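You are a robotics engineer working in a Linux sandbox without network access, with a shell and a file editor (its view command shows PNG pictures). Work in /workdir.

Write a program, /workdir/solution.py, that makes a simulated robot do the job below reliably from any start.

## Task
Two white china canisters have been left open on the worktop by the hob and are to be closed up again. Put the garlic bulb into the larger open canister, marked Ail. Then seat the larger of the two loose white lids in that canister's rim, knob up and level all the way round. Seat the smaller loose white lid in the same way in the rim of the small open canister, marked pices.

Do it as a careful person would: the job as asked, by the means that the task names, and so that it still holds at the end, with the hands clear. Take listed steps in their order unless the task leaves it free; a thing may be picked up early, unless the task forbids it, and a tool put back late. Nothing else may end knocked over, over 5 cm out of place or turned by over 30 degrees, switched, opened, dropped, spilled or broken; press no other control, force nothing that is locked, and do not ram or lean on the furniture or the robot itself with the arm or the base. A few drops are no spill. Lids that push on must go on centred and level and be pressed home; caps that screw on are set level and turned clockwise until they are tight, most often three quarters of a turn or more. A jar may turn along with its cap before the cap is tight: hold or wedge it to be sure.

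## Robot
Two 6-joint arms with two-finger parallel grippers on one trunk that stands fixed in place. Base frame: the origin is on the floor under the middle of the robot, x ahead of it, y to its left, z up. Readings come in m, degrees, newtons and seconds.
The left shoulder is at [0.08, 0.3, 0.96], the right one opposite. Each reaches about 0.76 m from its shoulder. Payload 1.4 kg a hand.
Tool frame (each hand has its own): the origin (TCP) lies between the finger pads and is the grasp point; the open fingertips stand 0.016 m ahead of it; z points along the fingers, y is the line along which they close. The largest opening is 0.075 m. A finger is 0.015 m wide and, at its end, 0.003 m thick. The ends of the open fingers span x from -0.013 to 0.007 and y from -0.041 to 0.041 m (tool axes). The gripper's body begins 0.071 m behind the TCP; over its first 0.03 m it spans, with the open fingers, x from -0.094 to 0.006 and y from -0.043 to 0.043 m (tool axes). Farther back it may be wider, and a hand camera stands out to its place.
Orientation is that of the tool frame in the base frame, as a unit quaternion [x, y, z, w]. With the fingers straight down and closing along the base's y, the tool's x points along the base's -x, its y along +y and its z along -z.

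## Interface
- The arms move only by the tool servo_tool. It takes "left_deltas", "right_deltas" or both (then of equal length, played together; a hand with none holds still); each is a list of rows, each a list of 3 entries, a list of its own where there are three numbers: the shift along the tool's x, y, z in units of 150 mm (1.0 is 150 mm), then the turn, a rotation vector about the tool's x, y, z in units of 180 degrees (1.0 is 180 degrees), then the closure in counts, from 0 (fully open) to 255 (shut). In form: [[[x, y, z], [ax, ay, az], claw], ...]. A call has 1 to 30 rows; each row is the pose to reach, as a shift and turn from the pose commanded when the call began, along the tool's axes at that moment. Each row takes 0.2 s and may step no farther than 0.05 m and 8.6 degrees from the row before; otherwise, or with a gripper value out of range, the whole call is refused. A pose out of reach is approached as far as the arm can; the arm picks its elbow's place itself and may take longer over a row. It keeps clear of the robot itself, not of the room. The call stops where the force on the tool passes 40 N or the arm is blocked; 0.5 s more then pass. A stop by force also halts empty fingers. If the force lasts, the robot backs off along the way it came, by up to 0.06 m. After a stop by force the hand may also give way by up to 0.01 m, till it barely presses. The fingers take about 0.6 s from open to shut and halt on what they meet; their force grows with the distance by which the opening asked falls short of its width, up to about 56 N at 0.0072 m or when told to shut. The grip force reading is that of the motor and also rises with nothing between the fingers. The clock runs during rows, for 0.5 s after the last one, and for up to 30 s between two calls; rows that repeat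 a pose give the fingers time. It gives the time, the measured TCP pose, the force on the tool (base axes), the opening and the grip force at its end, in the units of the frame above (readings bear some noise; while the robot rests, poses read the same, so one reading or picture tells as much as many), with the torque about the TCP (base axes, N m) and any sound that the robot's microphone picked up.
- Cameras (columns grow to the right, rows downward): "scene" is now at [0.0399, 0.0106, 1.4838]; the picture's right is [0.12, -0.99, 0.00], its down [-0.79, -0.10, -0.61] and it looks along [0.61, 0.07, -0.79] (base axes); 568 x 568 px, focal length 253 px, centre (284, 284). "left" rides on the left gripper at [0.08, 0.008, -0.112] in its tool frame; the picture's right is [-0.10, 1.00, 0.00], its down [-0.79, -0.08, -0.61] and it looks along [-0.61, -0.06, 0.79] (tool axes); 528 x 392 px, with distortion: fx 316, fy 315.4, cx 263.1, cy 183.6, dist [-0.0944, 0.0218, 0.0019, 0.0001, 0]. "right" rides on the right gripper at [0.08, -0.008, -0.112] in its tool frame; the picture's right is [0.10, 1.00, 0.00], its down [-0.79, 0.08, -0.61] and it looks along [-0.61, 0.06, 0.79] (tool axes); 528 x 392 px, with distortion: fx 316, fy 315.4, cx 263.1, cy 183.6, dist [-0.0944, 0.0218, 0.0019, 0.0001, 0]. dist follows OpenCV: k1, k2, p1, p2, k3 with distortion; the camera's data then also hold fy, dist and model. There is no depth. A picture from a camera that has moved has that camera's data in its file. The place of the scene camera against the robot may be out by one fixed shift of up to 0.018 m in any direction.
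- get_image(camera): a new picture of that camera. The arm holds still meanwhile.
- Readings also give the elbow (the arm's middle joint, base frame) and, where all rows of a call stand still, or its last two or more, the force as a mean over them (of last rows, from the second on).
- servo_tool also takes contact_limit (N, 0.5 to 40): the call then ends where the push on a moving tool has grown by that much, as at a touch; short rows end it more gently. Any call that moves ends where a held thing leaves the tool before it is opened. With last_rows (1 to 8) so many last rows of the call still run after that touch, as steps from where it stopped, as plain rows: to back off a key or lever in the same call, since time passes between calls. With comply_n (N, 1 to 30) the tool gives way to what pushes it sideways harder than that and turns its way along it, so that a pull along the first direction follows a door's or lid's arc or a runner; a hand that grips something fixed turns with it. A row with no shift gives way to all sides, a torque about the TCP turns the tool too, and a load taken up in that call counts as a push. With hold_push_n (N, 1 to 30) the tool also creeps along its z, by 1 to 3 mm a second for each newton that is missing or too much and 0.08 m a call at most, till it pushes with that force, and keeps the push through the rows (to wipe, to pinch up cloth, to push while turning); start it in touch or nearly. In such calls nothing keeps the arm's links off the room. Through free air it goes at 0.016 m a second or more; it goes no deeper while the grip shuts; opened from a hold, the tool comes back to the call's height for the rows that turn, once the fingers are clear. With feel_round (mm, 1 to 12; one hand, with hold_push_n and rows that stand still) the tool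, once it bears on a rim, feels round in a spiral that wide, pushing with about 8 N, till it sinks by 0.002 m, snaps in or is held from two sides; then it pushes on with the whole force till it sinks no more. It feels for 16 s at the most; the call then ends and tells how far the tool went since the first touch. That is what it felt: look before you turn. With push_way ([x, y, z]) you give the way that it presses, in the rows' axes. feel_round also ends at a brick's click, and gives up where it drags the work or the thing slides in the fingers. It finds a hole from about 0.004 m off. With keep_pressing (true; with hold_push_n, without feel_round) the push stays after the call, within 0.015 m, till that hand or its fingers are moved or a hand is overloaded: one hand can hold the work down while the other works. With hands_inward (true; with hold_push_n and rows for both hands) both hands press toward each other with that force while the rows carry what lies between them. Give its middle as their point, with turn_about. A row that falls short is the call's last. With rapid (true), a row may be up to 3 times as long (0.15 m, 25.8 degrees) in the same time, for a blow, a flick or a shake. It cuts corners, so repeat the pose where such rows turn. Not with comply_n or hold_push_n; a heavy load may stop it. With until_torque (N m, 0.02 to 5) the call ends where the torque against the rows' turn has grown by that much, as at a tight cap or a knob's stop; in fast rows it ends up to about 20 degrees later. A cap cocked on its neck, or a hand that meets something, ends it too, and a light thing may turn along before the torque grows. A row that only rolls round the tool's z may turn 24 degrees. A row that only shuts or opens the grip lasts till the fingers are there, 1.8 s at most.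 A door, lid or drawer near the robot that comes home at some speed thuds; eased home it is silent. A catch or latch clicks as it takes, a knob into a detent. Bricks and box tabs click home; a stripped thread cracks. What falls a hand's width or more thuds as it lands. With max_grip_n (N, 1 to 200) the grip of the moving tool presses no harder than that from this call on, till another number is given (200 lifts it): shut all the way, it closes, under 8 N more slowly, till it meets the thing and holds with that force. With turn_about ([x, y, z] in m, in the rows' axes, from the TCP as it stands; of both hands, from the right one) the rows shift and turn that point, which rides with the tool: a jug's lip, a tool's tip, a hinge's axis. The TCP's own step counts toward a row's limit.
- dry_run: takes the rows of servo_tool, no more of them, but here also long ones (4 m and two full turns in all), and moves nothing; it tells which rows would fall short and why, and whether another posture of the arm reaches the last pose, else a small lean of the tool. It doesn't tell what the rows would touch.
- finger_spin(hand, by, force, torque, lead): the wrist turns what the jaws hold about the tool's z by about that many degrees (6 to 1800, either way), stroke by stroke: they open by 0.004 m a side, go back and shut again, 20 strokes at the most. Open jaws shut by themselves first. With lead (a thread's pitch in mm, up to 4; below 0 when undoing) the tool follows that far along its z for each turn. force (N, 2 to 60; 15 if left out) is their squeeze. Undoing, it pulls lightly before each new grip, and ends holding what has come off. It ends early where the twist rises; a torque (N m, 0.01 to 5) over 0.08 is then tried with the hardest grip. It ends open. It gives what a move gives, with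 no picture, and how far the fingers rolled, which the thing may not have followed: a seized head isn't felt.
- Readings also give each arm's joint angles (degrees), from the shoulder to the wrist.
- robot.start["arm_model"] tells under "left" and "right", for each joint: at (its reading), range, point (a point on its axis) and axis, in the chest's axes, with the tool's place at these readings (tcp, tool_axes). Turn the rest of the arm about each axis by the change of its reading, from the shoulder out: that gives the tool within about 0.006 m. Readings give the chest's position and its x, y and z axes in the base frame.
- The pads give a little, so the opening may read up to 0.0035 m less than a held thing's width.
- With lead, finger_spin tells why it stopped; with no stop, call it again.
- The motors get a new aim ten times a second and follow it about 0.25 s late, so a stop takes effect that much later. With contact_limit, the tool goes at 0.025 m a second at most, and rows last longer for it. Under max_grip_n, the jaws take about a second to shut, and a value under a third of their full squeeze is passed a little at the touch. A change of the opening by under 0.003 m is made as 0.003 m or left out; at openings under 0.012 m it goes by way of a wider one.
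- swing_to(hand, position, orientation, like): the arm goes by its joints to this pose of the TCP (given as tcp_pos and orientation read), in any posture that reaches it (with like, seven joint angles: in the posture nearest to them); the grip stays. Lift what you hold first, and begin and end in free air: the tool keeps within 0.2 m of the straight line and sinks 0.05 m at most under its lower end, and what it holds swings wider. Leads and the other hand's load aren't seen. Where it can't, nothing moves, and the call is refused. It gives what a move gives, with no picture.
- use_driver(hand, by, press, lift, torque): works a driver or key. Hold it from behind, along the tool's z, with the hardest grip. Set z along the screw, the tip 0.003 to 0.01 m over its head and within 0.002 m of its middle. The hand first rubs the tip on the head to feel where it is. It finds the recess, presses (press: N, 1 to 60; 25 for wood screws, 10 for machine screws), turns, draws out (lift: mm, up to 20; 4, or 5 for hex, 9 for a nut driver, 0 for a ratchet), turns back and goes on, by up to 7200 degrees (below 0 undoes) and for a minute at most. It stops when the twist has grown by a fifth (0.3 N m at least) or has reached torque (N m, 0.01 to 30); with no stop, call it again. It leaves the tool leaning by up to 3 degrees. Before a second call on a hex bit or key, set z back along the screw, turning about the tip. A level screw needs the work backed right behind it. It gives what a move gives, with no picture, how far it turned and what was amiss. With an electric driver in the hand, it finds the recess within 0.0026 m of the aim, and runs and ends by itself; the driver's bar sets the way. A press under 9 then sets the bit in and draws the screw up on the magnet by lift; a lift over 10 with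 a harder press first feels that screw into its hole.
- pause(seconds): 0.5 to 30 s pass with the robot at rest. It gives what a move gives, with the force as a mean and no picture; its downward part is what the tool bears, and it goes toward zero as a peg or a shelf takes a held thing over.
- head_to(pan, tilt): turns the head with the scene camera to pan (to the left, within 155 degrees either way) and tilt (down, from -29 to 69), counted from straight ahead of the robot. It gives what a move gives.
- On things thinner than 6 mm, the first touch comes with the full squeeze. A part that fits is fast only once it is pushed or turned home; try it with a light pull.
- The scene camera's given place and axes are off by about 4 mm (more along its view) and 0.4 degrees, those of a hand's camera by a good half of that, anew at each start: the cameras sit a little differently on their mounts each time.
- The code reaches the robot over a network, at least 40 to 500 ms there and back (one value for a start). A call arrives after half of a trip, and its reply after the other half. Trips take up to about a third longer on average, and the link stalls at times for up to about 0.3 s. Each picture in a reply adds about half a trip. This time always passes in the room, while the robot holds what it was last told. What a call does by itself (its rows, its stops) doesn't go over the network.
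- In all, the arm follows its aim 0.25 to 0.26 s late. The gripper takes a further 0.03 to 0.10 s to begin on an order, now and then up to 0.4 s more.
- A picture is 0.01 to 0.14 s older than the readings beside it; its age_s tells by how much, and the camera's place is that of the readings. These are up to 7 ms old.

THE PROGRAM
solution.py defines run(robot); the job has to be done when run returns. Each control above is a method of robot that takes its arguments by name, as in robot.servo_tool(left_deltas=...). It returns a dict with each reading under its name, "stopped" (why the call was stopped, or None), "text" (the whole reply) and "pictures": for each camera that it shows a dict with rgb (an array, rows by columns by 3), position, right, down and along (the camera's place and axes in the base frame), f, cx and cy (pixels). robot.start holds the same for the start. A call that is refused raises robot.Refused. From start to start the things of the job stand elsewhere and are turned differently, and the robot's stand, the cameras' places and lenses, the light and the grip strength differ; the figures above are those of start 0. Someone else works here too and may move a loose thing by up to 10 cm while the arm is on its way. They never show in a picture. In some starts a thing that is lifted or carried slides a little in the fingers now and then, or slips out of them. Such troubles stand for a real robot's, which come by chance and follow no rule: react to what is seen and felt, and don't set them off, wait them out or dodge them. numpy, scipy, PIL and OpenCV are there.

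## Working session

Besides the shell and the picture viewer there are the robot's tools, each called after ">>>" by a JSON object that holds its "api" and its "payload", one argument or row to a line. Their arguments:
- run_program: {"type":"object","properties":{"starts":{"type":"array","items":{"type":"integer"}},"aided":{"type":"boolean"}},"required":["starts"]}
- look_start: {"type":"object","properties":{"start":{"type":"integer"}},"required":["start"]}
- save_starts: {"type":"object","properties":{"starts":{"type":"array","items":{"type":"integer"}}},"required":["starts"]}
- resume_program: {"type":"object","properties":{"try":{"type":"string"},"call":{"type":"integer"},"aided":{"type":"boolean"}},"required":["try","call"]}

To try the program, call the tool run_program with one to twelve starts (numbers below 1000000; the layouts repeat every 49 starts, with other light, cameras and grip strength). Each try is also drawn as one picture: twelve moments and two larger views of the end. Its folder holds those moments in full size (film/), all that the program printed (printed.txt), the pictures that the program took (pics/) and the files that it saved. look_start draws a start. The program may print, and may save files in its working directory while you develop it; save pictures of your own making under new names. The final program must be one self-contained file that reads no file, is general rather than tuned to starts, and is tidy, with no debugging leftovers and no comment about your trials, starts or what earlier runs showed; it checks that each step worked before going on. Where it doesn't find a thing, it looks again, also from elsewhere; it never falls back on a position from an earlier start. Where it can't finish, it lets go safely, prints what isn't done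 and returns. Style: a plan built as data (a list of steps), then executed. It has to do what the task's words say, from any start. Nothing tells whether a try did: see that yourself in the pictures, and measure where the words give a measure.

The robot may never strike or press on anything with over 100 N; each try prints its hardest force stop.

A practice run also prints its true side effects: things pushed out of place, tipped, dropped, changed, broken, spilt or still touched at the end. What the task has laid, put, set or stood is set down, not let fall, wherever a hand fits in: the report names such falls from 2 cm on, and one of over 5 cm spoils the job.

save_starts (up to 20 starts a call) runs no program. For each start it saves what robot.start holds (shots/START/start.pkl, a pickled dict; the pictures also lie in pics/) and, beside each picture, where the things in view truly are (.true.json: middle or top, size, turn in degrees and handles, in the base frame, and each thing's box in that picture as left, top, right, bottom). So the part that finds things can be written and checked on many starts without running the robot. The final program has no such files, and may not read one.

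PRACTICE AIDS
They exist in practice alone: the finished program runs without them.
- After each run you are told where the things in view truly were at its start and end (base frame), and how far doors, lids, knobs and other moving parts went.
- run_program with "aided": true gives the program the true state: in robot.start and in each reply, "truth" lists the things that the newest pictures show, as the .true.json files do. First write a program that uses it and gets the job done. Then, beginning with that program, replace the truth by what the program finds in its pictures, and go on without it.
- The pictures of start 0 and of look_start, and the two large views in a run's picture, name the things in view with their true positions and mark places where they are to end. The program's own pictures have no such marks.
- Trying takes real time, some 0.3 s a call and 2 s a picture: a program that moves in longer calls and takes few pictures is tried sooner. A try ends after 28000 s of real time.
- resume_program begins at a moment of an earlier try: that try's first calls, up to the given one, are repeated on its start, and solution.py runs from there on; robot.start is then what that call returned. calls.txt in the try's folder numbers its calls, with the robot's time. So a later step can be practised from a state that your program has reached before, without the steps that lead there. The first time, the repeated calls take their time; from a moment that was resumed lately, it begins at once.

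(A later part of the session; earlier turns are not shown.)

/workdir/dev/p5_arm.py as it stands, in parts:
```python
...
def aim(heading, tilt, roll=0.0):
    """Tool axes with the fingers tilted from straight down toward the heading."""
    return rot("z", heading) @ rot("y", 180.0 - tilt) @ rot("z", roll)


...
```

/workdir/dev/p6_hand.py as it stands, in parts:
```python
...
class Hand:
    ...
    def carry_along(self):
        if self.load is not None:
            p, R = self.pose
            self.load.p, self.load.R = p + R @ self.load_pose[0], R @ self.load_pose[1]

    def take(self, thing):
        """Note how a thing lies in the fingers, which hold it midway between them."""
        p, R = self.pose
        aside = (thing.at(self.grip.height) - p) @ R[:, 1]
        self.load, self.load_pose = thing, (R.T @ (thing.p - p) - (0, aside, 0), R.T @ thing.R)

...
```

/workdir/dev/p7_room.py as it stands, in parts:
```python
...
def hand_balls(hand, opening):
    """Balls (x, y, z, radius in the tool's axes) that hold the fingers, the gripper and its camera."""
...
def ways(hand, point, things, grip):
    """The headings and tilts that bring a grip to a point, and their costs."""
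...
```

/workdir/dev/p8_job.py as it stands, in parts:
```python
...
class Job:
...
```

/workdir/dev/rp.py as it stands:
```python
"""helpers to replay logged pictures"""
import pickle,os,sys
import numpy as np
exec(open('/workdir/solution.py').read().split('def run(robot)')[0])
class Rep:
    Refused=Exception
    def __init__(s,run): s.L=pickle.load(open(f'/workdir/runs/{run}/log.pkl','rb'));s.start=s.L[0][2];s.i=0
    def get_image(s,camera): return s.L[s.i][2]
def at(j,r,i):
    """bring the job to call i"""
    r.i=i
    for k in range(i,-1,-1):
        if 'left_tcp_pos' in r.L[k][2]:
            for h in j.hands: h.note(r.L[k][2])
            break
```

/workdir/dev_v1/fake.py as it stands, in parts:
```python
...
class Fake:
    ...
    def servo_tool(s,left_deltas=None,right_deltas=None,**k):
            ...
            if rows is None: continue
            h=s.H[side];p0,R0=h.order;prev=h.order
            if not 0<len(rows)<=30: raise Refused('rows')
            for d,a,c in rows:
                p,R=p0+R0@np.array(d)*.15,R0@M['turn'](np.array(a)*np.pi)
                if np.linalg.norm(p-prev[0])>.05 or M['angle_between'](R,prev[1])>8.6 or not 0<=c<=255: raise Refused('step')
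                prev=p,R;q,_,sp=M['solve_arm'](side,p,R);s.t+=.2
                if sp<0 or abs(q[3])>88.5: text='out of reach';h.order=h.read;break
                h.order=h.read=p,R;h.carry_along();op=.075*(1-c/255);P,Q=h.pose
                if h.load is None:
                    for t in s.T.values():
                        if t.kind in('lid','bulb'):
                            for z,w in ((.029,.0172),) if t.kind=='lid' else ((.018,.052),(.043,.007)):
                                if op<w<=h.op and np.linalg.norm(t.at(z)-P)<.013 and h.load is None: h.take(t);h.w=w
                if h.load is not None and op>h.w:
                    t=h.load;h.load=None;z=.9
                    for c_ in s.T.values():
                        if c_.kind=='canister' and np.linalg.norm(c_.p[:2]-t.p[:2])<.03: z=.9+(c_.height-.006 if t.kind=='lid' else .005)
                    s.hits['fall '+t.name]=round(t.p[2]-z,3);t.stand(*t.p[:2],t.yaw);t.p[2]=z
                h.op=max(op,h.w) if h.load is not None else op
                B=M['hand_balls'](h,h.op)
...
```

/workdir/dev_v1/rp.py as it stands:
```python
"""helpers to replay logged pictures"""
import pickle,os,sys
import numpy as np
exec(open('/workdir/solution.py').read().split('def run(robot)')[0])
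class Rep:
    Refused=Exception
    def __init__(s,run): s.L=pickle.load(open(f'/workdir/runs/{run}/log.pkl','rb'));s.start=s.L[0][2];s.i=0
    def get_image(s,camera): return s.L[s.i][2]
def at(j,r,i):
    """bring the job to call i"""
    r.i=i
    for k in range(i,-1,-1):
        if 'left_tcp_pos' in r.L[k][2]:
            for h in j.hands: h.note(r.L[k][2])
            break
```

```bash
    return np.vstack([balls, np.c_[p + lathe([(thing.radius - 0.006, PLUG_DEPTH)], 12) @ R.T, np.full(12, 0.007)]])
''')
s=s.replace('''    balls = hand_balls(hand, max(hand.opening, FULL_OPENING * (1 - hand.closure / 255)))
    if hand.load is not None:
        balls = np.r_[balls, load_balls(hand)]
    start, end = hand.read, hand.as_read(*goal)''','''    balls, start, end = laden_balls(hand), hand.read, hand.as_read(*goal)''')
s=s.replace("the fingers, the gripper, its camera and its load.","the fingers, the gripper and its camera.")
open('p7_room.py','w').write(s)
E
cat > p8_job.py <<'E'
# ---------------------------------------------------------------- the robot at its work

# A grip holds the point at that height of a thing's axis at that spot of the tool's frame.
Grip = namedtuple("Grip", "height spot roll opening force widths cost")
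GRIPS = {"lid": [Grip(0.029, (0, 0, 0.002), 0, 0.048, 25, (0.011, 0.028), 0)],
         "bulb": [Grip(0.019, (0, 0, 0.002), 0, 0.075, 14, (0.035, 0.068), 0),
                  Grip(0.020, (0, 0, 0.008), 0, 0.075, 14, (0.035, 0.068), 2)]}
# Rolled aside, the hand's camera clears the worktop at a flatter tilt, which reaches farther.
FAR_GRIPS = {"lid": [],
             "bulb": [Grip(height, (across, 0, 0.008), way * roll, opening, 14, (0.025, opening - 0.003), cost)
                      for height, across, roll, opening, cost in ((0.018, 0.006, 25, 0.068, 5), (0.016, 0.012, 40, 0.064, 7),
                                                                  (0.017, 0.014, 55, 0.062, 10))
                      for way in (-1, 1)]}
Carry = namedtuple("Carry", "cost hand grip way spot")
STAGING_COST = 5
HEAD_TURNS = ((-25, -8), (25, -8), (0, 0))
ATTEMPTS = 8


class Job:
    def __init__(self, robot):
        self.robot = robot
        self.hands = [Hand(robot, side) for side in SIDE]
        self.things = make_things()
        self.stowed = []
        self.left_over = {}
        self.strictness = 0.004
        self.head = self.view = None

    def standing(self, *but):
        away = [hand.load for hand in self.hands] + list(but)
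        return [t for t in self.things.values() if t.p is not None and t not in away]

    # -- seeing

    def survey(self, view=None, least=0.5):
        """Check all things in a picture, and seek those that aren't there; gives those not found."""
        if view is None:
            view = self.head = View(self.robot.get_image(camera="scene")["pictures"]["scene"])
        held = [hand.load for hand in self.hands if hand.load is not None]
        known = held + [t for t in self.standing() if t.raised or still_there(view, t, self.standing(t) + held)]
        wanted = [t for t in self.things.values() if t not in known + self.stowed]
        found = find_standing(view, wanted, known, least)
        return [t for t in wanted if t not in found]

    def other_views(self):
        """Pictures from elsewhere: with the head turned, then from each free hand held high."""
        pan, tilt = self.robot.start["head pan, tilt"]
        for more_pan, more_tilt in HEAD_TURNS:
            self.robot.head_to(pan=pan + more_pan, tilt=tilt + more_tilt)
            yield None
        for hand in self.hands:
            if hand.load is None:
                self.travel(hand, *lookout_pose(hand.side))
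                self.look(hand)
                self.park(hand)
                yield self.view

    def find(self, *needed):
        """Make sure of where these things stand, looking again from elsewhere if one isn't seen."""
        missing = [t for t in self.survey() if t in needed]
        views = self.other_views()
        while missing:
            view = next(views, False)
            if view is False:
                return missing
            missing = [t for t in self.survey(view) if t in missing]
        return []

    def find_load(self, hand, view):
        """Fit a held thing anew, as it may have slid or swung in the fingers."""
        thing, (_, R), free = hand.load, hand.pose, {hand.load: hand.load_leeway()}
        held = thing.at(hand.grip.height)
        rate_outlines(view, [thing], (), 4)
        if thing.kind == "bulb" and thing.match > 0.5:
            return
        swung = [(held + S @ (thing.p - held) + depth * view.R[:, 2], S @ thing.R)
                 for S in (turn(math.radians(angle) * R[:, 1]) for angle in range(-28, 29, 7))
                 for depth in (-0.012, -0.006, 0, 0.006, 0.012)]
        fit_outlines(view, free)
        if thing.match < 0.75:
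            fit_best(view, thing_starts(view, thing, (), swung, pixel_shifts(9, 54)), free)
        if thing.match > 0.55:
            hand.take(thing)
        hand.carry_along()

    def look(self, hand):
        """Fit the hand's camera and the things in its sight to a new picture; gives those that were seen."""
        view = self.view = hand.picture()
        hand.carry_along()
        if hand.load is not None:
            self.find_load(hand, view)
            view.cover([contour(view, body, 9)[2] for body in hand.load.bodies(view.p)], 4)
        things, doubt = self.standing(), hand.doubt
        before = poses_of(things)
        free = {t: leeway(0.005, 0.003, 4, 5) if t.raised else leeway(0.003, 0, 0, t.yaw_doubt * t.square) for t in things}
        camera = doubt * leeway(0.01, 0.01, 2.5, 2.5), hand.pose[0] + hand.pose[1] @ WRIST, view.p, view.R
        _, yaw_doubts = fit_best(view, camera_starts(view, things, doubt), free, (), camera)
        seen = [t for t in things if t.match > 0.5 and t.shown > 0.05]
        for thing, pose in zip(things, before):
            if thing in seen:
                thing.yaw_doubt = max(1.0, yaw_doubts[thing])
            else:
                thing.p, thing.R = pose
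        if seen:
            hand.learn(view)
            hand.carry_along()
        return seen

    def find_on_top(self, lid):
        """Seek a lid that lies askew on a canister, in the last picture from a hand."""
        view, others, pose = self.view, self.standing(lid), (lid.p, lid.R)
        ahead = view.R[:, 2] * (1, 1, 0) / norm(view.R[:2, 2])
        poses = [(lid.p + depth * ahead, turn(math.radians(lean) * axis) @ rot("z", lid.yaw + spin))
                 for depth in (-0.016, -0.008, 0, 0.008, 0.016) for spin in (-30, 0, 30)
                 for axis in (ahead, np.cross(UP, ahead)) for lean in (-12, 0, 12)]
        fit_best(view, thing_starts(view, lid, others, poses, pixel_shifts(45, 24)), {lid: leeway(0.005, 0.004, 6, 12)}, others)
        if lid.match < 0.5:
            lid.p, lid.R = pose
        return lid.match >= 0.5

    def see(self, hand, thing):
        if thing not in self.look(hand) and not (thing.raised and self.find_on_top(thing)):
            if thing.raised:
                thing.p = None
            raise Trouble(f"the {hand.side} hand doesn't see the {thing.name} where it was")

    # -- moving

    def check_move(self, hand, stopped):
        hand.carry_along()
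        if hand.load is not None and hand.opening < hand.grip.widths[0]:
            lost = self.release(hand)
            lost.p = None
            raise Trouble(f"the {lost.name} slipped out of the {hand.side} hand")
        if stopped and "out of reach" not in stopped and "held thing" not in stopped:
            raise Trouble(f"the {hand.side} hand {stopped}")

    def travel(self, hand, p, R):
        p, hand.lag = within_reach(hand, p, R), LAG.copy()
        for _ in range(2):
            stopped = hand.follow(find_route(hand, (p, R), self.standing()))
            self.check_move(hand, stopped)
            if not stopped:
                break

    def settle(self, hand, p, R, flat=0.002, high=0.004, tries=3):
        """Move straight to a pose, and again while it is missed by more than that sideways or in height."""
        p = within_reach(hand, p, R)
        for _ in range(tries):
            if not hand.is_at(p, flat, high) or angle_between(hand.pose[1], R) > 2.5:
                self.check_move(hand, hand.nudge(p, R))

    def press(self, hand, p, R):
        """Move straight toward a pose that lies a little beyond touch."""
        self.check_move(hand, hand.nudge(within_reach(hand, p, R), R, learning=0.0))

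    def home_in(self, hand, thing, goal, R, flat, high):
        """Move to the place that goal() gives, and look at the thing, till the picture agrees."""
        for _ in range(4):
            self.settle(hand, goal(), R, flat, high)
            self.see(hand, thing)
            if hand.is_at(goal(), 1.4 * flat, 1.4 * high):
                return
        if not hand.is_at(goal(), 3 * flat, 3 * high):
            raise Trouble(f"the {hand.side} hand doesn't get into place at the {thing.name}")

    def back_off(self, hand, lift=0.04, back=0.02):
        """Rise first, then draw back."""
        p, R = hand.pose
        behind = -rot("z", bearing(hand.side, p))[:, 0]
        marks = [hand.as_read(within_reach(hand, q, R), R) for q in (p + 0.6 * lift * UP, p + lift * UP + back * behind)]
        self.check_move(hand, hand.follow(straight(hand.read, marks[0], 0.006, 5) + straight(*marks, 0.012, 5)))

    def raise_hands(self):
        for hand in self.hands:
            p, _ = hand.read
            path = straight(hand.read, (np.array([p[0] - 0.03, p[1], WORKTOP + 0.09]), aim(0, 5)), 0.025, 6)
            hand.follow(path + joint_path(hand.side, path[-1], home_pose(hand.side)))

    def park(self, hand):
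        if not hand.parked:
            if hand.load is None:
                hand.closure = 0
            self.travel(hand, *home_pose(hand.side))

    def come_near(self, hand, thing, point, heading, tilt, roll=0):
        """Go to a pose short of a point, well clear of everything, and see the thing from there."""
        for other in self.hands:
            if other is not hand:
                self.park(other)
        poses, costs = [], []
        for back, lift, less in itertools.product((0.05, 0.08, 0.11, 0.14), (0.035, 0.05, 0.07, 0.09), (0, 8, 16, 24, 32)):
            p, R = point - back * rot("z", heading)[:, 0] + lift * UP, aim(heading, tilt - less, roll)
            sight = (R @ hand.mount[1]).T @ (thing.at(0.6 * thing.height) - p - R @ hand.mount[0])
            poses.append((p, R))
            costs.append(strain(hand, p, R) + max(0.0, -sight[1] / sight[2] - 0.25) * 25 + less / 16 + back * 12 + lift * 8)
        costs += np.maximum(0, 0.04 - np.minimum(*room(poses, laden_balls(hand), self.standing()))) * 400
        if costs.min() == math.inf:
            raise Trouble(f"the {hand.side} hand can't get a view of the {thing.name}")
        self.travel(hand, *poses[costs.argmin()])
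        self.see(hand, thing)

    # -- planning

    def takes(self, hand, thing, grip, point=None):
        point = thing.at(grip.height) if point is None else point
        others = [t for t in self.standing(thing) if norm(t.p[:2] - point[:2]) > 0.03]
        return ways(hand, point, others, grip) + (0, 0, grip.cost)

    def puts(self, hand, thing, grip, canister):
        point = canister.at(canister.height + (grip.height if thing.kind == "lid" else 0.015))
        return ways(hand, point, self.standing(thing, canister), grip)

    def free_spots(self, thing):
        """Bare places on the worktop, among the things, that both hands reach best."""
        x, y = np.meshgrid(np.arange(0.3, 0.76, 0.025), np.arange(-0.3, 0.36, 0.025))
        spots = np.c_[x.ravel(), y.ravel(), np.full(x.size, WORKTOP)]
        disc = lathe([(r, 0.0) for r in (0.01, thing.radius, thing.radius + 0.03)], 12, 2.0)
        bare = sample(wood_of(self.head), self.head.project(spots[:, None] + disc)).mean(1) > 0.96
        places = [t.p for t in self.things.values() if t.p is not None] + [hand.taken_from for hand in self.hands]
        hull = cv2.convexHull(np.array([p[:2] for p in places if p is not None], np.float32))
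        for k, spot in enumerate(spots):
            bare[k] &= cv2.pointPolygonTest(hull, spot[:2].tolist(), True) > -0.06
            bare[k] &= all(norm(spot[:2] - t.p[:2]) > 1.1 * (t.radius + thing.radius) + 0.02 for t in self.standing(thing))
        return sorted(spots[bare], key=lambda spot: max(norm(spot - arm_foot(side)) for side in SIDE))[:24]

    def plan_carry(self, thing, canister):
        """Which hand takes the thing, and how; by way of a spot on the worktop where that is much easier."""
        grips = GRIPS[thing.kind]
        takes = {(hand, grip): self.takes(hand, thing, grip) for hand in self.hands for grip in grips + FAR_GRIPS[thing.kind]}
        takes = {key: found for key, found in takes.items() if len(found)}
        puts = {hand: self.puts(hand, thing, grips[0], canister) for hand in self.hands}
        plans = [Carry(math.inf, None, None, None, None)]
        for hand, grip in takes:
            if grip in grips:
                cost, way = best_pair(thing, takes[hand, grip], puts[hand], canister.yaw - thing.yaw)
                plans.append(Carry(cost, hand, grip, way, None))
        if min(plan.cost for plan in plans) > STAGING_COST + 3 and not thing.raised:
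            first = sorted(takes, key=lambda key: takes[key][:, 2].min())[:2]
            for spot in self.free_spots(thing):
                there = {(hand, grip): self.takes(hand, thing, grip, spot + grip.height * UP)
                         for hand, grip in set(first) | {(hand, grips[0]) for hand in self.hands}}
                for yaw in range(0, 90, 15) if thing.square else (0,):
                    onward = min(best_pair(thing, there[hand, grips[0]], puts[hand], canister.yaw - yaw)[0]
                                 for hand in self.hands)
                    for hand, grip in first:
                        cost, way = best_pair(thing, takes[hand, grip], there[hand, grip], yaw - thing.yaw, level=True)
                        plans.append(Carry(cost + onward + STAGING_COST, hand, grip, way, (spot, yaw)))
        best = min(plans, key=lambda plan: plan.cost)
        if best.cost == math.inf:
            raise Trouble(f"no hand can bring the {thing.name} to the {canister.name}")
        return best

    def way_to_put(self, hand, options, yaw=0.0, level=False):
        """The best of these headings and tilts for the thing as it lies in the hand."""
        if not len(options):
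            raise Trouble(f"the {hand.side} hand can't reach where the {hand.load.name} goes")
        held = [aim(heading, tilt, hand.grip.roll) @ hand.load_pose[1] for heading, tilt, _ in options]
        lean = np.array([-math.degrees(math.asin(R[:, 2] @ rot("z", way[0])[:, 0])) for R, way in zip(held, options)])
        if hand.load.kind != "lid":
            k = np.argmin(options[:, 2] + level * np.abs(lean) / 4)
            return options[k, 0], options[k, 1]
        twist = wrap(np.array([yaw_of(R) for R in held]) - yaw, 90)
        k = np.argmin(options[:, 2] + misfit(-np.abs(lean) if level else lean, twist))
        return options[k, 0] - np.clip(twist[k], -3, 3), options[k, 1] - (lean[k] if abs(lean[k]) < 2.5 else 0)

    # -- handling

    def pick(self, thing, plan):
        hand, grip, (heading, tilt) = plan.hand, plan.grip, plan.way
        hand.closure = 0
        self.come_near(hand, thing, thing.at(grip.height), heading, tilt, grip.roll)
        options = self.takes(hand, thing, grip)
        if not len(options):
            raise Trouble(f"the {hand.side} hand doesn't reach the {thing.name} that way")
        heading, tilt, _ = options[np.argmin(options[:, 2] + np.abs(options[:, :2] - plan.way) @ (0.4, 0.4))]
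        R = aim(heading, tilt, grip.roll)

        def place():
            return thing.at(grip.height) - R @ grip.spot

        self.settle(hand, place() - 0.03 * R[:, 2] + 0.015 * UP, R, tries=1)
        self.see(hand, thing)
        if grip.opening < FULL_OPENING:
            hand.set_opening(grip.opening, rows=1)
        self.home_in(hand, thing, place, R, 0.002, 0.0025)
        hand.set_opening(0, rows=5, max_grip_n=grip.force)
        if not grip.widths[0] < hand.opening < grip.widths[1]:
            hand.set_opening(grip.opening)
            raise Trouble(f"the {hand.side} hand didn't get hold of the {thing.name}")
        hand.grip, hand.taken_from = grip, hand.taken_from if thing.raised else thing.p
        hand.take(thing)
        self.left_over.pop(thing, None)
        self.back_off(hand, back=0.005)
        self.look(hand)

    def release(self, hand):
        """Note that a hand no longer holds its load, and over which canister it was, if any."""
        thing, hand.load = hand.load, None
        for canister in self.standing(thing):
            if canister.kind == "canister" and thing.raised and norm((thing.p - canister.p)[:2]) < canister.radius + 0.02:
                self.left_over[thing] = canister
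        return thing

    def let_go(self, hand, opening):
        self.check_move(hand, hand.follow([hand.read]))
        self.release(hand)
        hand.set_opening(opening)

    def set_down(self, hand, spot, yaw):
        thing, grip = hand.load, hand.grip
        R = aim(*self.way_to_put(hand, self.takes(hand, thing, grip, spot + grip.height * UP), yaw, level=True), grip.roll)
        self.travel(hand, hand.bringing(spot + 0.04 * UP, R), R)
        self.look(hand)
        self.settle(hand, hand.bringing(spot + 0.01 * UP, R), R, 0.004, 0.004)
        self.look(hand)
        self.press(hand, hand.bringing(spot - 0.003 * UP, R), R)
        self.let_go(hand, grip.opening)
        thing.stand(*thing.p[:2], thing.yaw)
        self.back_off(hand, lift=0.05, back=0.04)
        self.park(hand)

    def put_back(self, hand):
        """Set a hand's load down where it came from, or else on the first bare spot that the hand reaches."""
        thing, grip = hand.load, hand.grip
        for spot in [hand.taken_from] + self.free_spots(thing):
            if spot is not None and all(norm((spot - t.p)[:2]) > t.radius + thing.radius + 0.01 for t in self.standing()):
                if len(self.takes(hand, thing, grip, spot + grip.height * UP)):
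                    return self.set_down(hand, spot, thing.yaw)
        raise Trouble(f"there is no place to set the {thing.name} down")

    def regroup(self):
        """Bring both hands clear of the things and out of the head's sight."""
        for hand in self.hands:
            if not hand.parked:
                if hand.load is None:
                    hand.set_opening(max(hand.opening, 0.05))
                self.back_off(hand)
                self.park(hand)

    def locate(self, thing, canister):
        """Find a thing and its canister; a thing that is nowhere else lies in or on the one it was left over."""
        missing = self.find(thing, canister)
        if missing == [thing] and thing in self.left_over:
            under = self.left_over.pop(thing)
            if thing.kind == "lid":
                thing.p, thing.R = under.at(under.height - PLUG_DEPTH), under.R
                return
            if under is canister:
                self.stowed.append(thing)
                return
        if missing:
            raise Trouble(f"the {missing[0].name} isn't to be seen")

    def fetch(self, thing, canister):
        """Get a thing into a hand that can bring it to the canister; gives that hand."""
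        for _ in range(3):
            hand = next((hand for hand in self.hands if hand.load is thing), None)
            if hand is None:
                plan = self.plan_carry(thing, canister)
                self.pick(thing, plan)
                if plan.spot is None:
                    return plan.hand
                self.set_down(plan.hand, *plan.spot)
            elif hand.grip in GRIPS[thing.kind] and len(self.puts(hand, thing, hand.grip, canister)):
                return hand
            else:
                self.put_back(hand)
            self.locate(thing, canister)
        raise Trouble(f"the {thing.name} didn't get to a hand that reaches the {canister.name}")

    def drop_in(self, thing, canister):
        """Lower a thing into a canister as far as the fingers go, let go, and see that it is nowhere outside."""
        hand = self.fetch(thing, canister)

        def over(above):
            return hand.bringing(canister.at(canister.height + above), R, hand.grip.height * UP)

        def way():
            return self.way_to_put(hand, self.puts(hand, thing, hand.grip, canister))

        self.come_near(hand, canister, canister.at(canister.height + 0.03), *way())
        R = aim(*way())
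        self.travel(hand, over(0.06), R)
        self.see(hand, canister)
        R = aim(*way())
        self.home_in(hand, canister, lambda: over(0.033), R, 0.003, 0.005)
        self.press(hand, over(0.008), R)
        if not hand.is_at(over(0.008), 0.01, 0.012):
            raise Trouble(f"the {thing.name} didn't get into the mouth of the {canister.name}")
        self.let_go(hand, min(FULL_OPENING, hand.opening + 0.012))
        thing.p = None
        self.back_off(hand, lift=0.05, back=0.01)
        self.park(hand)
        if thing not in self.survey(least=0.65):
            raise Trouble(f"the {thing.name} lies outside the {canister.name}")
        self.stowed.append(thing)

    def lay_on(self, hand, lid, canister):
        """Set a lid into a canister's rim; near edge first, and swinging level, where the arm's reach tilts it."""
        def edge_on(above):
            near = -lid.radius * rot("z", heading)[:, 0]
            edge = (hand.load_pose[1].T @ R.T @ near) * (1, 1, 0)
            return hand.bringing(canister.at(canister.height + above) + near, R, edge * lid.radius / norm(edge) + PLUG_DEPTH * UP)

        def seated(above):
            return hand.bringing(canister.at(canister.height - PLUG_DEPTH + KNOB_HEIGHT + above), R, KNOB_HEIGHT * UP)

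        def way():
            return self.way_to_put(hand, self.puts(hand, lid, hand.grip, canister), canister.yaw)

        self.come_near(hand, canister, canister.at(canister.height + 0.045), *way())
        heading, tilt = way()
        R = aim(heading, tilt)
        self.travel(hand, edge_on(0.04), R)
        self.see(hand, canister)
        heading, tilt = way()
        R = aim(heading, tilt)
        self.home_in(hand, canister, lambda: edge_on(0.017), R, 0.0015, 0.004)
        if lid.lean > 4:
            self.press(hand, edge_on(0.0), R)
            hand.set_opening(0, max_grip_n=4)
        self.press(hand, seated(-0.004), R)
        if not hand.is_at(seated(0), 0.002, 0.003):
            self.press(hand, seated(-0.004) + (seated(0) - hand.pose[0]).clip(-0.008, 0.008) * (0.5, 0.5, 1), R)
        self.let_go(hand, hand.grip.opening)
        lid.p, lid.R = canister.at(canister.height - PLUG_DEPTH), rot("z", lid.yaw)
        self.back_off(hand, lift=0.025, back=0.04)
        self.see(hand, lid)
        return heading, tilt

    def seat(self, lid, canister):
        """Put a lid on a canister, and see that it lies level in the rim."""
        hand = self.fetch(lid, canister)
        heading, tilt = self.lay_on(hand, lid, canister)
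        self.come_near(hand, lid, lid.at(KNOB_HEIGHT) - 0.03 * rot("z", heading)[:, 0], heading, min(tilt, 55))
        off, allowed = lid.p - canister.at(canister.height - PLUG_DEPTH), self.strictness
        if (max(norm(off[:2]), abs(off[2])) > allowed or lid.lean > 1000 * allowed
                or abs(wrap(lid.yaw - canister.yaw, 90)) > 3000 * allowed):
            self.strictness += 0.001
            raise Trouble(f"the {lid.name} isn't seated true")
        canister.close_with(lid)
        lid.p = None
        self.stowed.append(lid)
        self.park(hand)

    # -- steps

    def work_through(self, step):
        thing, canister = self.things[step.thing], self.things[step.canister]
        self.strictness = 0.004
        for _ in range(ATTEMPTS):
            try:
                self.regroup()
                self.locate(thing, canister)
                if thing not in self.stowed:
                    step.action(self, thing, canister)
            except (Trouble, self.robot.Refused) as trouble:
                print(f"{step.words}: {trouble}")
            if thing in self.stowed:
                return True
        return False

    def finish(self):
        """Set down whatever is still held, and bring the hands clear."""
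        for _ in range(3):
            try:
                self.regroup()
                for hand in self.hands:
                    if hand.load is not None:
                        self.put_back(hand)
                return
            except (Trouble, self.robot.Refused) as trouble:
                print(f"clearing away: {trouble}")


Step = namedtuple("Step", "words thing canister action")
PLAN = [Step("put the garlic into the large canister", "garlic", "large canister", Job.drop_in),
        Step("seat the large lid on the large canister", "large lid", "large canister", Job.seat),
        Step("seat the small lid on the small canister", "small lid", "small canister", Job.seat)]


def run(robot):
    job = Job(robot)
    job.raise_hands()
    for index, step in enumerate(PLAN):
        if not job.work_through(step):
            print("Not done:", "; ".join(left.words for left in PLAN[index:]))
            break
    job.finish()
E
python3 - <<'E'
s=open('/workdir/dev/p6_hand.py').read()
s=s.replace("        self.lag = LAG.copy()\n","        self.lag, self.taken_from = LAG.copy(), None\n")
s=s.replace('''    @property
    def doubt(self):''','''    @property
    def parked(self):
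        return norm(self.pose[0] - home_pose(self.side)[0]) < 0.05

    def is_at(self, p, flat, high):
        off = self.pose[0] - p
        return norm(off[:2]) < flat and abs(off[2]) < high

    @property
    def doubt(self):''')
open('/workdir/dev/p6_hand.py','w').write(s)
s=open('/workdir/dev/p2_things.py').read()
s=s.replace('''    @property
    def yaw(self):''','''    @property
    def raised(self):
        return self.p[2] > WORKTOP + 0.03

    @property
    def yaw(self):''')
open('/workdir/dev/p2_things.py','w').write(s)
s=open('/workdir/dev/p7_room.py').read()
hp=s[s.index('def home_pose'):s.index('def hand_balls')]
s=s.replace(hp,'')
open('/workdir/dev/p7_room.py','w').write(s)
s=open('/workdir/dev/p5_arm.py').read()
s=s.replace('def solve_arm(',hp+'''def lookout_pose(side):
    p = np.array([0.38, 0.2 * SIDE[side], 1.12])
    return p, aim(bearing(side, p), 24)


def solve_arm(''')
open('/workdir/dev/p5_arm.py','w').write(s)
s=open('/workdir/dev/hooks.py').read()
s=s.replace("def _look(j,seen,h,loose=None):","def _look(j,seen,h):")
s=s.replace("'h',r.grip.height,","'grip %.0f/%d'%(r.grip.spot[2]*1000,r.grip.roll),")
s=s.replace("_hook(Hand,'send',_sent)","""_hook(Hand,'send',_sent)
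def _fol(h,r,path,*a,**k):
    if len(path)>1: G.say('  send-miss',h.side,'err',(h.read[0]-path[-1][0])*1000)
_hook(Hand,'follow',_fol)""")
s=s.replace("(r or '')[:70],'err',(h.read[0]-orders[-1][0])*1000,'%.1fdeg'%angle_between(h.read[1],orders[-1][1]),","(r or '')[:70],' err ',")
open('/workdir/dev/hooks.py','w').write(s)
E
sed -i 's/grep -v "send .\* err"/grep -v "send.* err"/' v.sh; cat v.sh | tail -1 | cut -c1-200; ./mk.sh; export OMP_NUM_THREADS=1; python3 fake.py 18 24 8 34
```

```text
awk -v a=${2:-0} -v b=${3:-9999} '{n=substr($1,2)+0} n>=a&&n<=b' /workdir/runs/$1*/dbg.txt | { if [ -z "$S" ]; then grep -v "send.* err" ; else cat; fi; } | sed -E 's/ +/ /g; s/\[ /[/g; s/ z \[[^]]*\]
18 cpu 7 t 15 calls 11 g 268 L 150/23 l 219/7 {'top': -0.002} 0, rows=5, max_grip_n=grip.force)
    ~~~~~~~~~~~~~~~~^^^^^^^^^^^^^^^^^^^^^^^^^^^^^^^^^^
  File "/workdir/solution.py", line 659, in set_opening
    return self.send([self.order] * rows, **options)
           ~~~~~~~~~^^^^^^^^^^^^^^^^^^^^^^^^^^^^^^^^
  File "/workdir/solution.py", line 1391, in g
    r=f(self,*a,**k)
  File "/workdir/solution.py", line 627, in send
    reply = self.robot.servo_tool(**{self.side + "_deltas": rows}, **options)
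  File "/workdir/solution.py", line 1371, in call
    rep=getattr(s._r,name)(**k);s.log.append((name,k,rep));s.see(rep);return rep
  File "/workdir/dev/fake.py", line 43, in servo_tool
    if op<w<=h.op and np.linalg.norm(t.at(z)-P)<.013 and h.load is None: h.take(t);h.w=w
                                                                         ~~~~~~^^^
  File "<string>", line 716, in take
AttributeError: 'NoneType' object has no attribute 'height'
24 cpu 4 t 18 calls 13 g 364 L 250/-27 l 197/-26 {'top': -0.01} 0, rows=5, max_grip_n=grip.force)
    ~~~~~~~~~~~~~~~~^^^^^^^^^^^^^^^^^^^^^^^^^^^^^^^^^^
  File "/workdir/solution.py", line 659, in set_opening
    return self.send([self.order] * rows, **options)
           ~~~~~~~~~^^^^^^^^^^^^^^^^^^^^^^^^^^^^^^^^
  File "/workdir/solution.py", line 1391, in g
    r=f(self,*a,**k)
  File "/workdir/solution.py", line 627, in send
    reply = self.robot.servo_tool(**{self.side + "_deltas": rows}, **options)
  File "/workdir/solution.py", line 1371, in call
    rep=getattr(s._r,name)(**k);s.log.append((name,k,rep));s.see(rep);return rep
  File "/workdir/dev/fake.py", line 43, in servo_tool
    if op<w<=h.op and np.linalg.norm(t.at(z)-P)<.013 and h.load is None: h.take(t);h.w=w
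                                                                         ~~~~~~^^^
  File "<string>", line 716, in take
AttributeError: 'NoneType' object has no attribute 'height'
8 cpu 18 t 19 calls 16 g 404 L 147/-42 l 137/27 {'top': -0.012} put the garlic into the large canister: the left hand doesn't reach the garlic that way
put the garlic into the large canister: no hand can bring the garlic to the large canister
put the garlic into the large canister: no hand can bring the garlic to the large canister
put the garlic into the large canister: no hand can bring the garlic to the large canister
put the garlic into the large canister: no hand can bring the garlic to the large canister
put the garlic into the large canister: no hand can bring the garlic to the large canister
put the garlic into the large canister: no hand can bring the garlic to the large canister
put the garlic into the large canister: no hand can bring the garlic to the large canister
Not done: put the garlic into the large canister; seat the large lid on the large canister; seat the small lid on the small canister
34 cpu 22 t 7 calls 11 g 295 L 227/37 l 288/29 {} put the garlic into the large canister: no hand can bring the garlic to the large canister
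put the garlic into the large canister: no hand can bring the garlic to the large canister
put the garlic into the large canister: no hand can bring the garlic to the large canister
put the garlic into the large canister: no hand can bring the garlic to the large canister
put the garlic into the large canister: no hand can bring the garlic to the large canister
put the garlic into the large canister: no hand can bring the garlic to the large canister
put the garlic into the large canister: no hand can bring the garlic to the large canister
put the garlic into the large canister: no hand can bring the garlic to the large canister
Not done: put the garlic into the large canister; seat the large lid on the large canister; seat the small lid on the small canister
```

```bash
cd /workdir/dev; python3 - <<'E'
s=open('fake.py').read()
s=s.replace("h.order=h.read=p,R;h.carry_along()","h.order=p,R;L=M['LAG'];h.read=M['arm_pose'](side,np.clip(M['solve_arm'](side,*h.read)[0],q-L[1],q-L[0]));h.carry_along()")
s=s.replace("for z,w in ((.029,.0172),) if t.kind=='lid' else ((.018,.052),(.043,.007)):","for z,w in ((.029,.0172),) if t.kind=='lid' else ((.02,.052),):")
s=s.replace("<.013 and h.load is None: h.take(t);h.w=w","<(.013 if t.kind=='lid' else .022) and h.load is None: h.grip=M['GRIPS'][t.kind][0];h.take(t);h.w=w")
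open('fake.py','w').write(s)
E
cat > /tmp/reach.py <<'E'
exec(open('/workdir/dev/rp.py').read())
r=Rep('013_start18');j=Job(r);h=j.hands[0]
for g in GRIPS['bulb']+FAR_GRIPS['bulb']:
    best=None
    for d in np.arange(.62,.80,.004):
        w=ways(h,np.array([.06+d,.3,.9+g.height]),[],g)
        if len(w): best=d,w[w[:,2].argmin()]
    B=hand_balls(h,g.opening);o=[]
    for t in (50,56,62,68,72,76,80):
        R=aim(0,t,g.roll);c=(np.array([0,0,g.height])-R@g.spot+B[:,:3]@R.T)[:,2]-B[:,3];o.append('%d:%.0f/%.0f'%(t,1000*c[:14].min(),1000*c[17:].min()))
    print(g.height,g.spot,g.roll,best,' '.join(o))
E
python3 /tmp/reach.py
```

```text
0.019 (0, 0, 0.002) 0 (np.float64(0.6920000000000001), array([ 0.        , 56.        ,  4.63615433])) 50:6/18 56:7/3 62:8/-12 68:10/-27 72:10/-37 76:11/-46 80:12/-55
0.02 (0, 0, 0.008) 0 (np.float64(0.6960000000000001), array([ 0.        , 56.        ,  3.35809655])) 50:11/22 56:12/7 62:12/-8 68:13/-24 72:13/-34 76:14/-44 80:14/-53
0.018 (0.006, 0, 0.008) -25 (np.float64(0.7080000000000001), array([ 6.       , 59.       ,  5.0834056])) 50:2/28 56:2/13 62:2/-2 68:2/-17 72:2/-27 76:2/-36 80:2/-46
0.018 (0.006, 0, 0.008) 25 (np.float64(0.7160000000000001), array([-6.        , 62.        ,  4.77655448])) 50:2/33 56:2/19 62:2/4 68:2/-11 72:2/-20 76:2/-30 80:2/-39
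0.016 (0.012, 0, 0.008) -40 None 50:-3/36 56:-3/22 62:-3/8 68:-3/-7 72:-3/-16 76:-3/-26 80:-3/-35
0.016 (0.012, 0, 0.008) 40 None 50:-3/44 56:-3/30 62:-3/17 68:-3/3 72:-3/-6 76:-3/-16 80:-3/-25
0.017 (0.014, 0, 0.008) -55 None 50:-6/47 56:-7/34 62:-8/20 68:-8/6 72:-8/-3 76:-8/-12 80:-11/-21
0.017 (0.014, 0, 0.008) 55 None 50:-6/57 56:-7/44 62:-8/32 68:-8/18 72:-8/10 76:-8/1 80:-11/-8
```

```bash
cd /workdir/dev; cat > /tmp/reach2.py <<'E'
exec(open('/workdir/dev/rp.py').read())
from scipy.optimize import fsolve
np.set_printoptions(precision=1,suppress=True)
r=Rep('013_start18');j=Job(r);h=j.hands[0]
G=np.concatenate(j.things['garlic'].parts)
for roll,t,op in ((25,62,.07),(35,66,.068),(45,72,.066),(55,78,.066)):
    R=aim(0,t,roll);B=hand_balls(h,op)
    def f(v):
        p=np.array([0,0,v[0]])-R@(v[1],0,.008);c=(p+B[:,:3]@R.T)[:,2]-B[:,3]
        tips=[p+R@(-.001,s*op/2,.008) for s in(-1,1)];lo=min(tips,key=lambda x:x[2])
        return [c[:14].min()-.0025,abs(lo[1])-.033]
    v=fsolve(f,[.02,.01]);p=np.array([0,0,v[0]])-R@(v[1],0,.008);tips=[p+R@(-.001,s*op/2,.008) for s in(-1,1)]
    g=Grip(v[0],(v[1],0,.008),roll,op,14,None,0);best=None
    for d in np.arange(.62,.80,.004):
        w=ways(h,np.array([.06+d,.3,.9+g.height]),[],g)
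        if len(w): best=round(d,3),w[w[:,2].argmin()]
    # extent of the bulb in the band that the pads sweep
    from scipy.spatial import ConvexHull,Delaunay
    D=Delaunay(G);ys=np.arange(-.04,.04,.0005);ins=[y for y in ys if any(D.find_simplex(p+R@(x,y,z))>=0 for x in(-.008,-.002,.005) for z in (0,.008,.014))]
    print(roll,t,'h,across',v*1000,'tips',[x*1000 for x in tips],'bulb y',min(ins)*1000//1,max(ins)*1000//1,best)
E
python3 /tmp/reach2.py
```

```text
25 62 h,across [22.5  2. ] tips [array([ -5.7, -33. ,  11.9]), array([ 8.2, 30.4, 38. ])] bulb y -30.0 22.0 (np.float64(0.72), array([-6. , 62. ,  4.9]))
35 66 h,across [22.8  8. ] tips [array([ -4.9, -33. ,  11.7]), array([10.9, 22.7, 47.4])] bulb y -30.0 19.0 (np.float64(0.74), array([-6. , 68. ,  5.2]))
45 72 h,across [24.4 12.7] tips [array([ -4.2, -33. ,  11.4]), array([10.2, 13.7, 55.8])] bulb y -30.0 19.0 (np.float64(0.752), array([-12.,  72.,   5.]))
55 78 h,across [28.4 16.2] tips [array([ -3.6, -33. ,  11.6]), array([ 7.7,  4.9, 64.5])] bulb y -31.0 17.0 (np.float64(0.768), array([-12.,  76.,   6.]))
```

```bash
cd /workdir/dev; ls -la; cat mk.sh; wc -l p*.py
```

```text
total 176
drwxr-xr-x 2 agent agent  4096 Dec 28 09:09 .
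drwxr-xr-x 9 agent agent  4096 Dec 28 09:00 ..
-rw-r--r-- 1 agent agent  7781 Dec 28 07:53 bundle.py
-rw-r--r-- 1 agent agent  1620 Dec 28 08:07 dbg.py
-rw-r--r-- 1 agent agent  1171 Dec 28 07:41 e1.py
-rw-r--r-- 1 agent agent  1347 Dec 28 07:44 e2.py
-rw-r--r-- 1 agent agent   944 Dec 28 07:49 e3.py
-rw-r--r-- 1 agent agent  1598 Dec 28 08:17 e4.py
-rw-r--r-- 1 agent agent  1045 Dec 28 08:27 e5.py
-rw-r--r-- 1 agent agent  4920 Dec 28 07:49 explib.py
-rw-r--r-- 1 agent agent  6835 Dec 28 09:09 fake.py
-rw-r--r-- 1 agent agent  2731 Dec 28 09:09 hooks.py
-rw-r--r-- 1 agent agent  2471 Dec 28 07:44 kin.py
-rwxr-xr-x 1 agent agent   200 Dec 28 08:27 mk.sh
-rw-r--r-- 1 agent agent   699 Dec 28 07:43 mont.py
-rw-r--r-- 1 agent agent  1158 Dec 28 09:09 p1_head.py
-rw-r--r-- 1 agent agent  3976 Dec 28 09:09 p2_things.py
-rw-r--r-- 1 agent agent 12968 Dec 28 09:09 p3_vision.py
-rw-r--r-- 1 agent agent  5064 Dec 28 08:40 p4_scene.py
-rw-r--r-- 1 agent agent  2680 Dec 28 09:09 p5_arm.py
-rw-r--r-- 1 agent agent  8904 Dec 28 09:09 p6_hand.py
-rw-r--r-- 1 agent agent  7073 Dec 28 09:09 p7_room.py
-rw-r--r-- 1 agent agent 24573 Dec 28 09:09 p8_job.py
-rw-r--r-- 1 agent agent   532 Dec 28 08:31 rp.py
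-rwxr-xr-x 1 agent agent   338 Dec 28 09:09 v.sh
-rw-r--r-- 1 agent agent  2546 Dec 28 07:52 vis0.py
-rw-r--r-- 1 agent agent   956 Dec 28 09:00 x1.py
-rw-r--r-- 1 agent agent   349 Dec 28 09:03 x2.py
-rw-r--r-- 1 agent agent  3640 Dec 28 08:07 xl.py
#!/bin/bash
cd /workdir/dev; cat p1_head.py p2_things.py p3_vision.py p4_scene.py p5_arm.py p6_hand.py p7_room.py p8_job.py dbg.py hooks.py "$@" > ../solution.py; python3 -m py_compile ../solution.py
   49 p1_head.py
   97 p2_things.py
  247 p3_vision.py
   94 p4_scene.py
   65 p5_arm.py
  179 p6_hand.py
  136 p7_room.py
  491 p8_job.py
 1358 total
```

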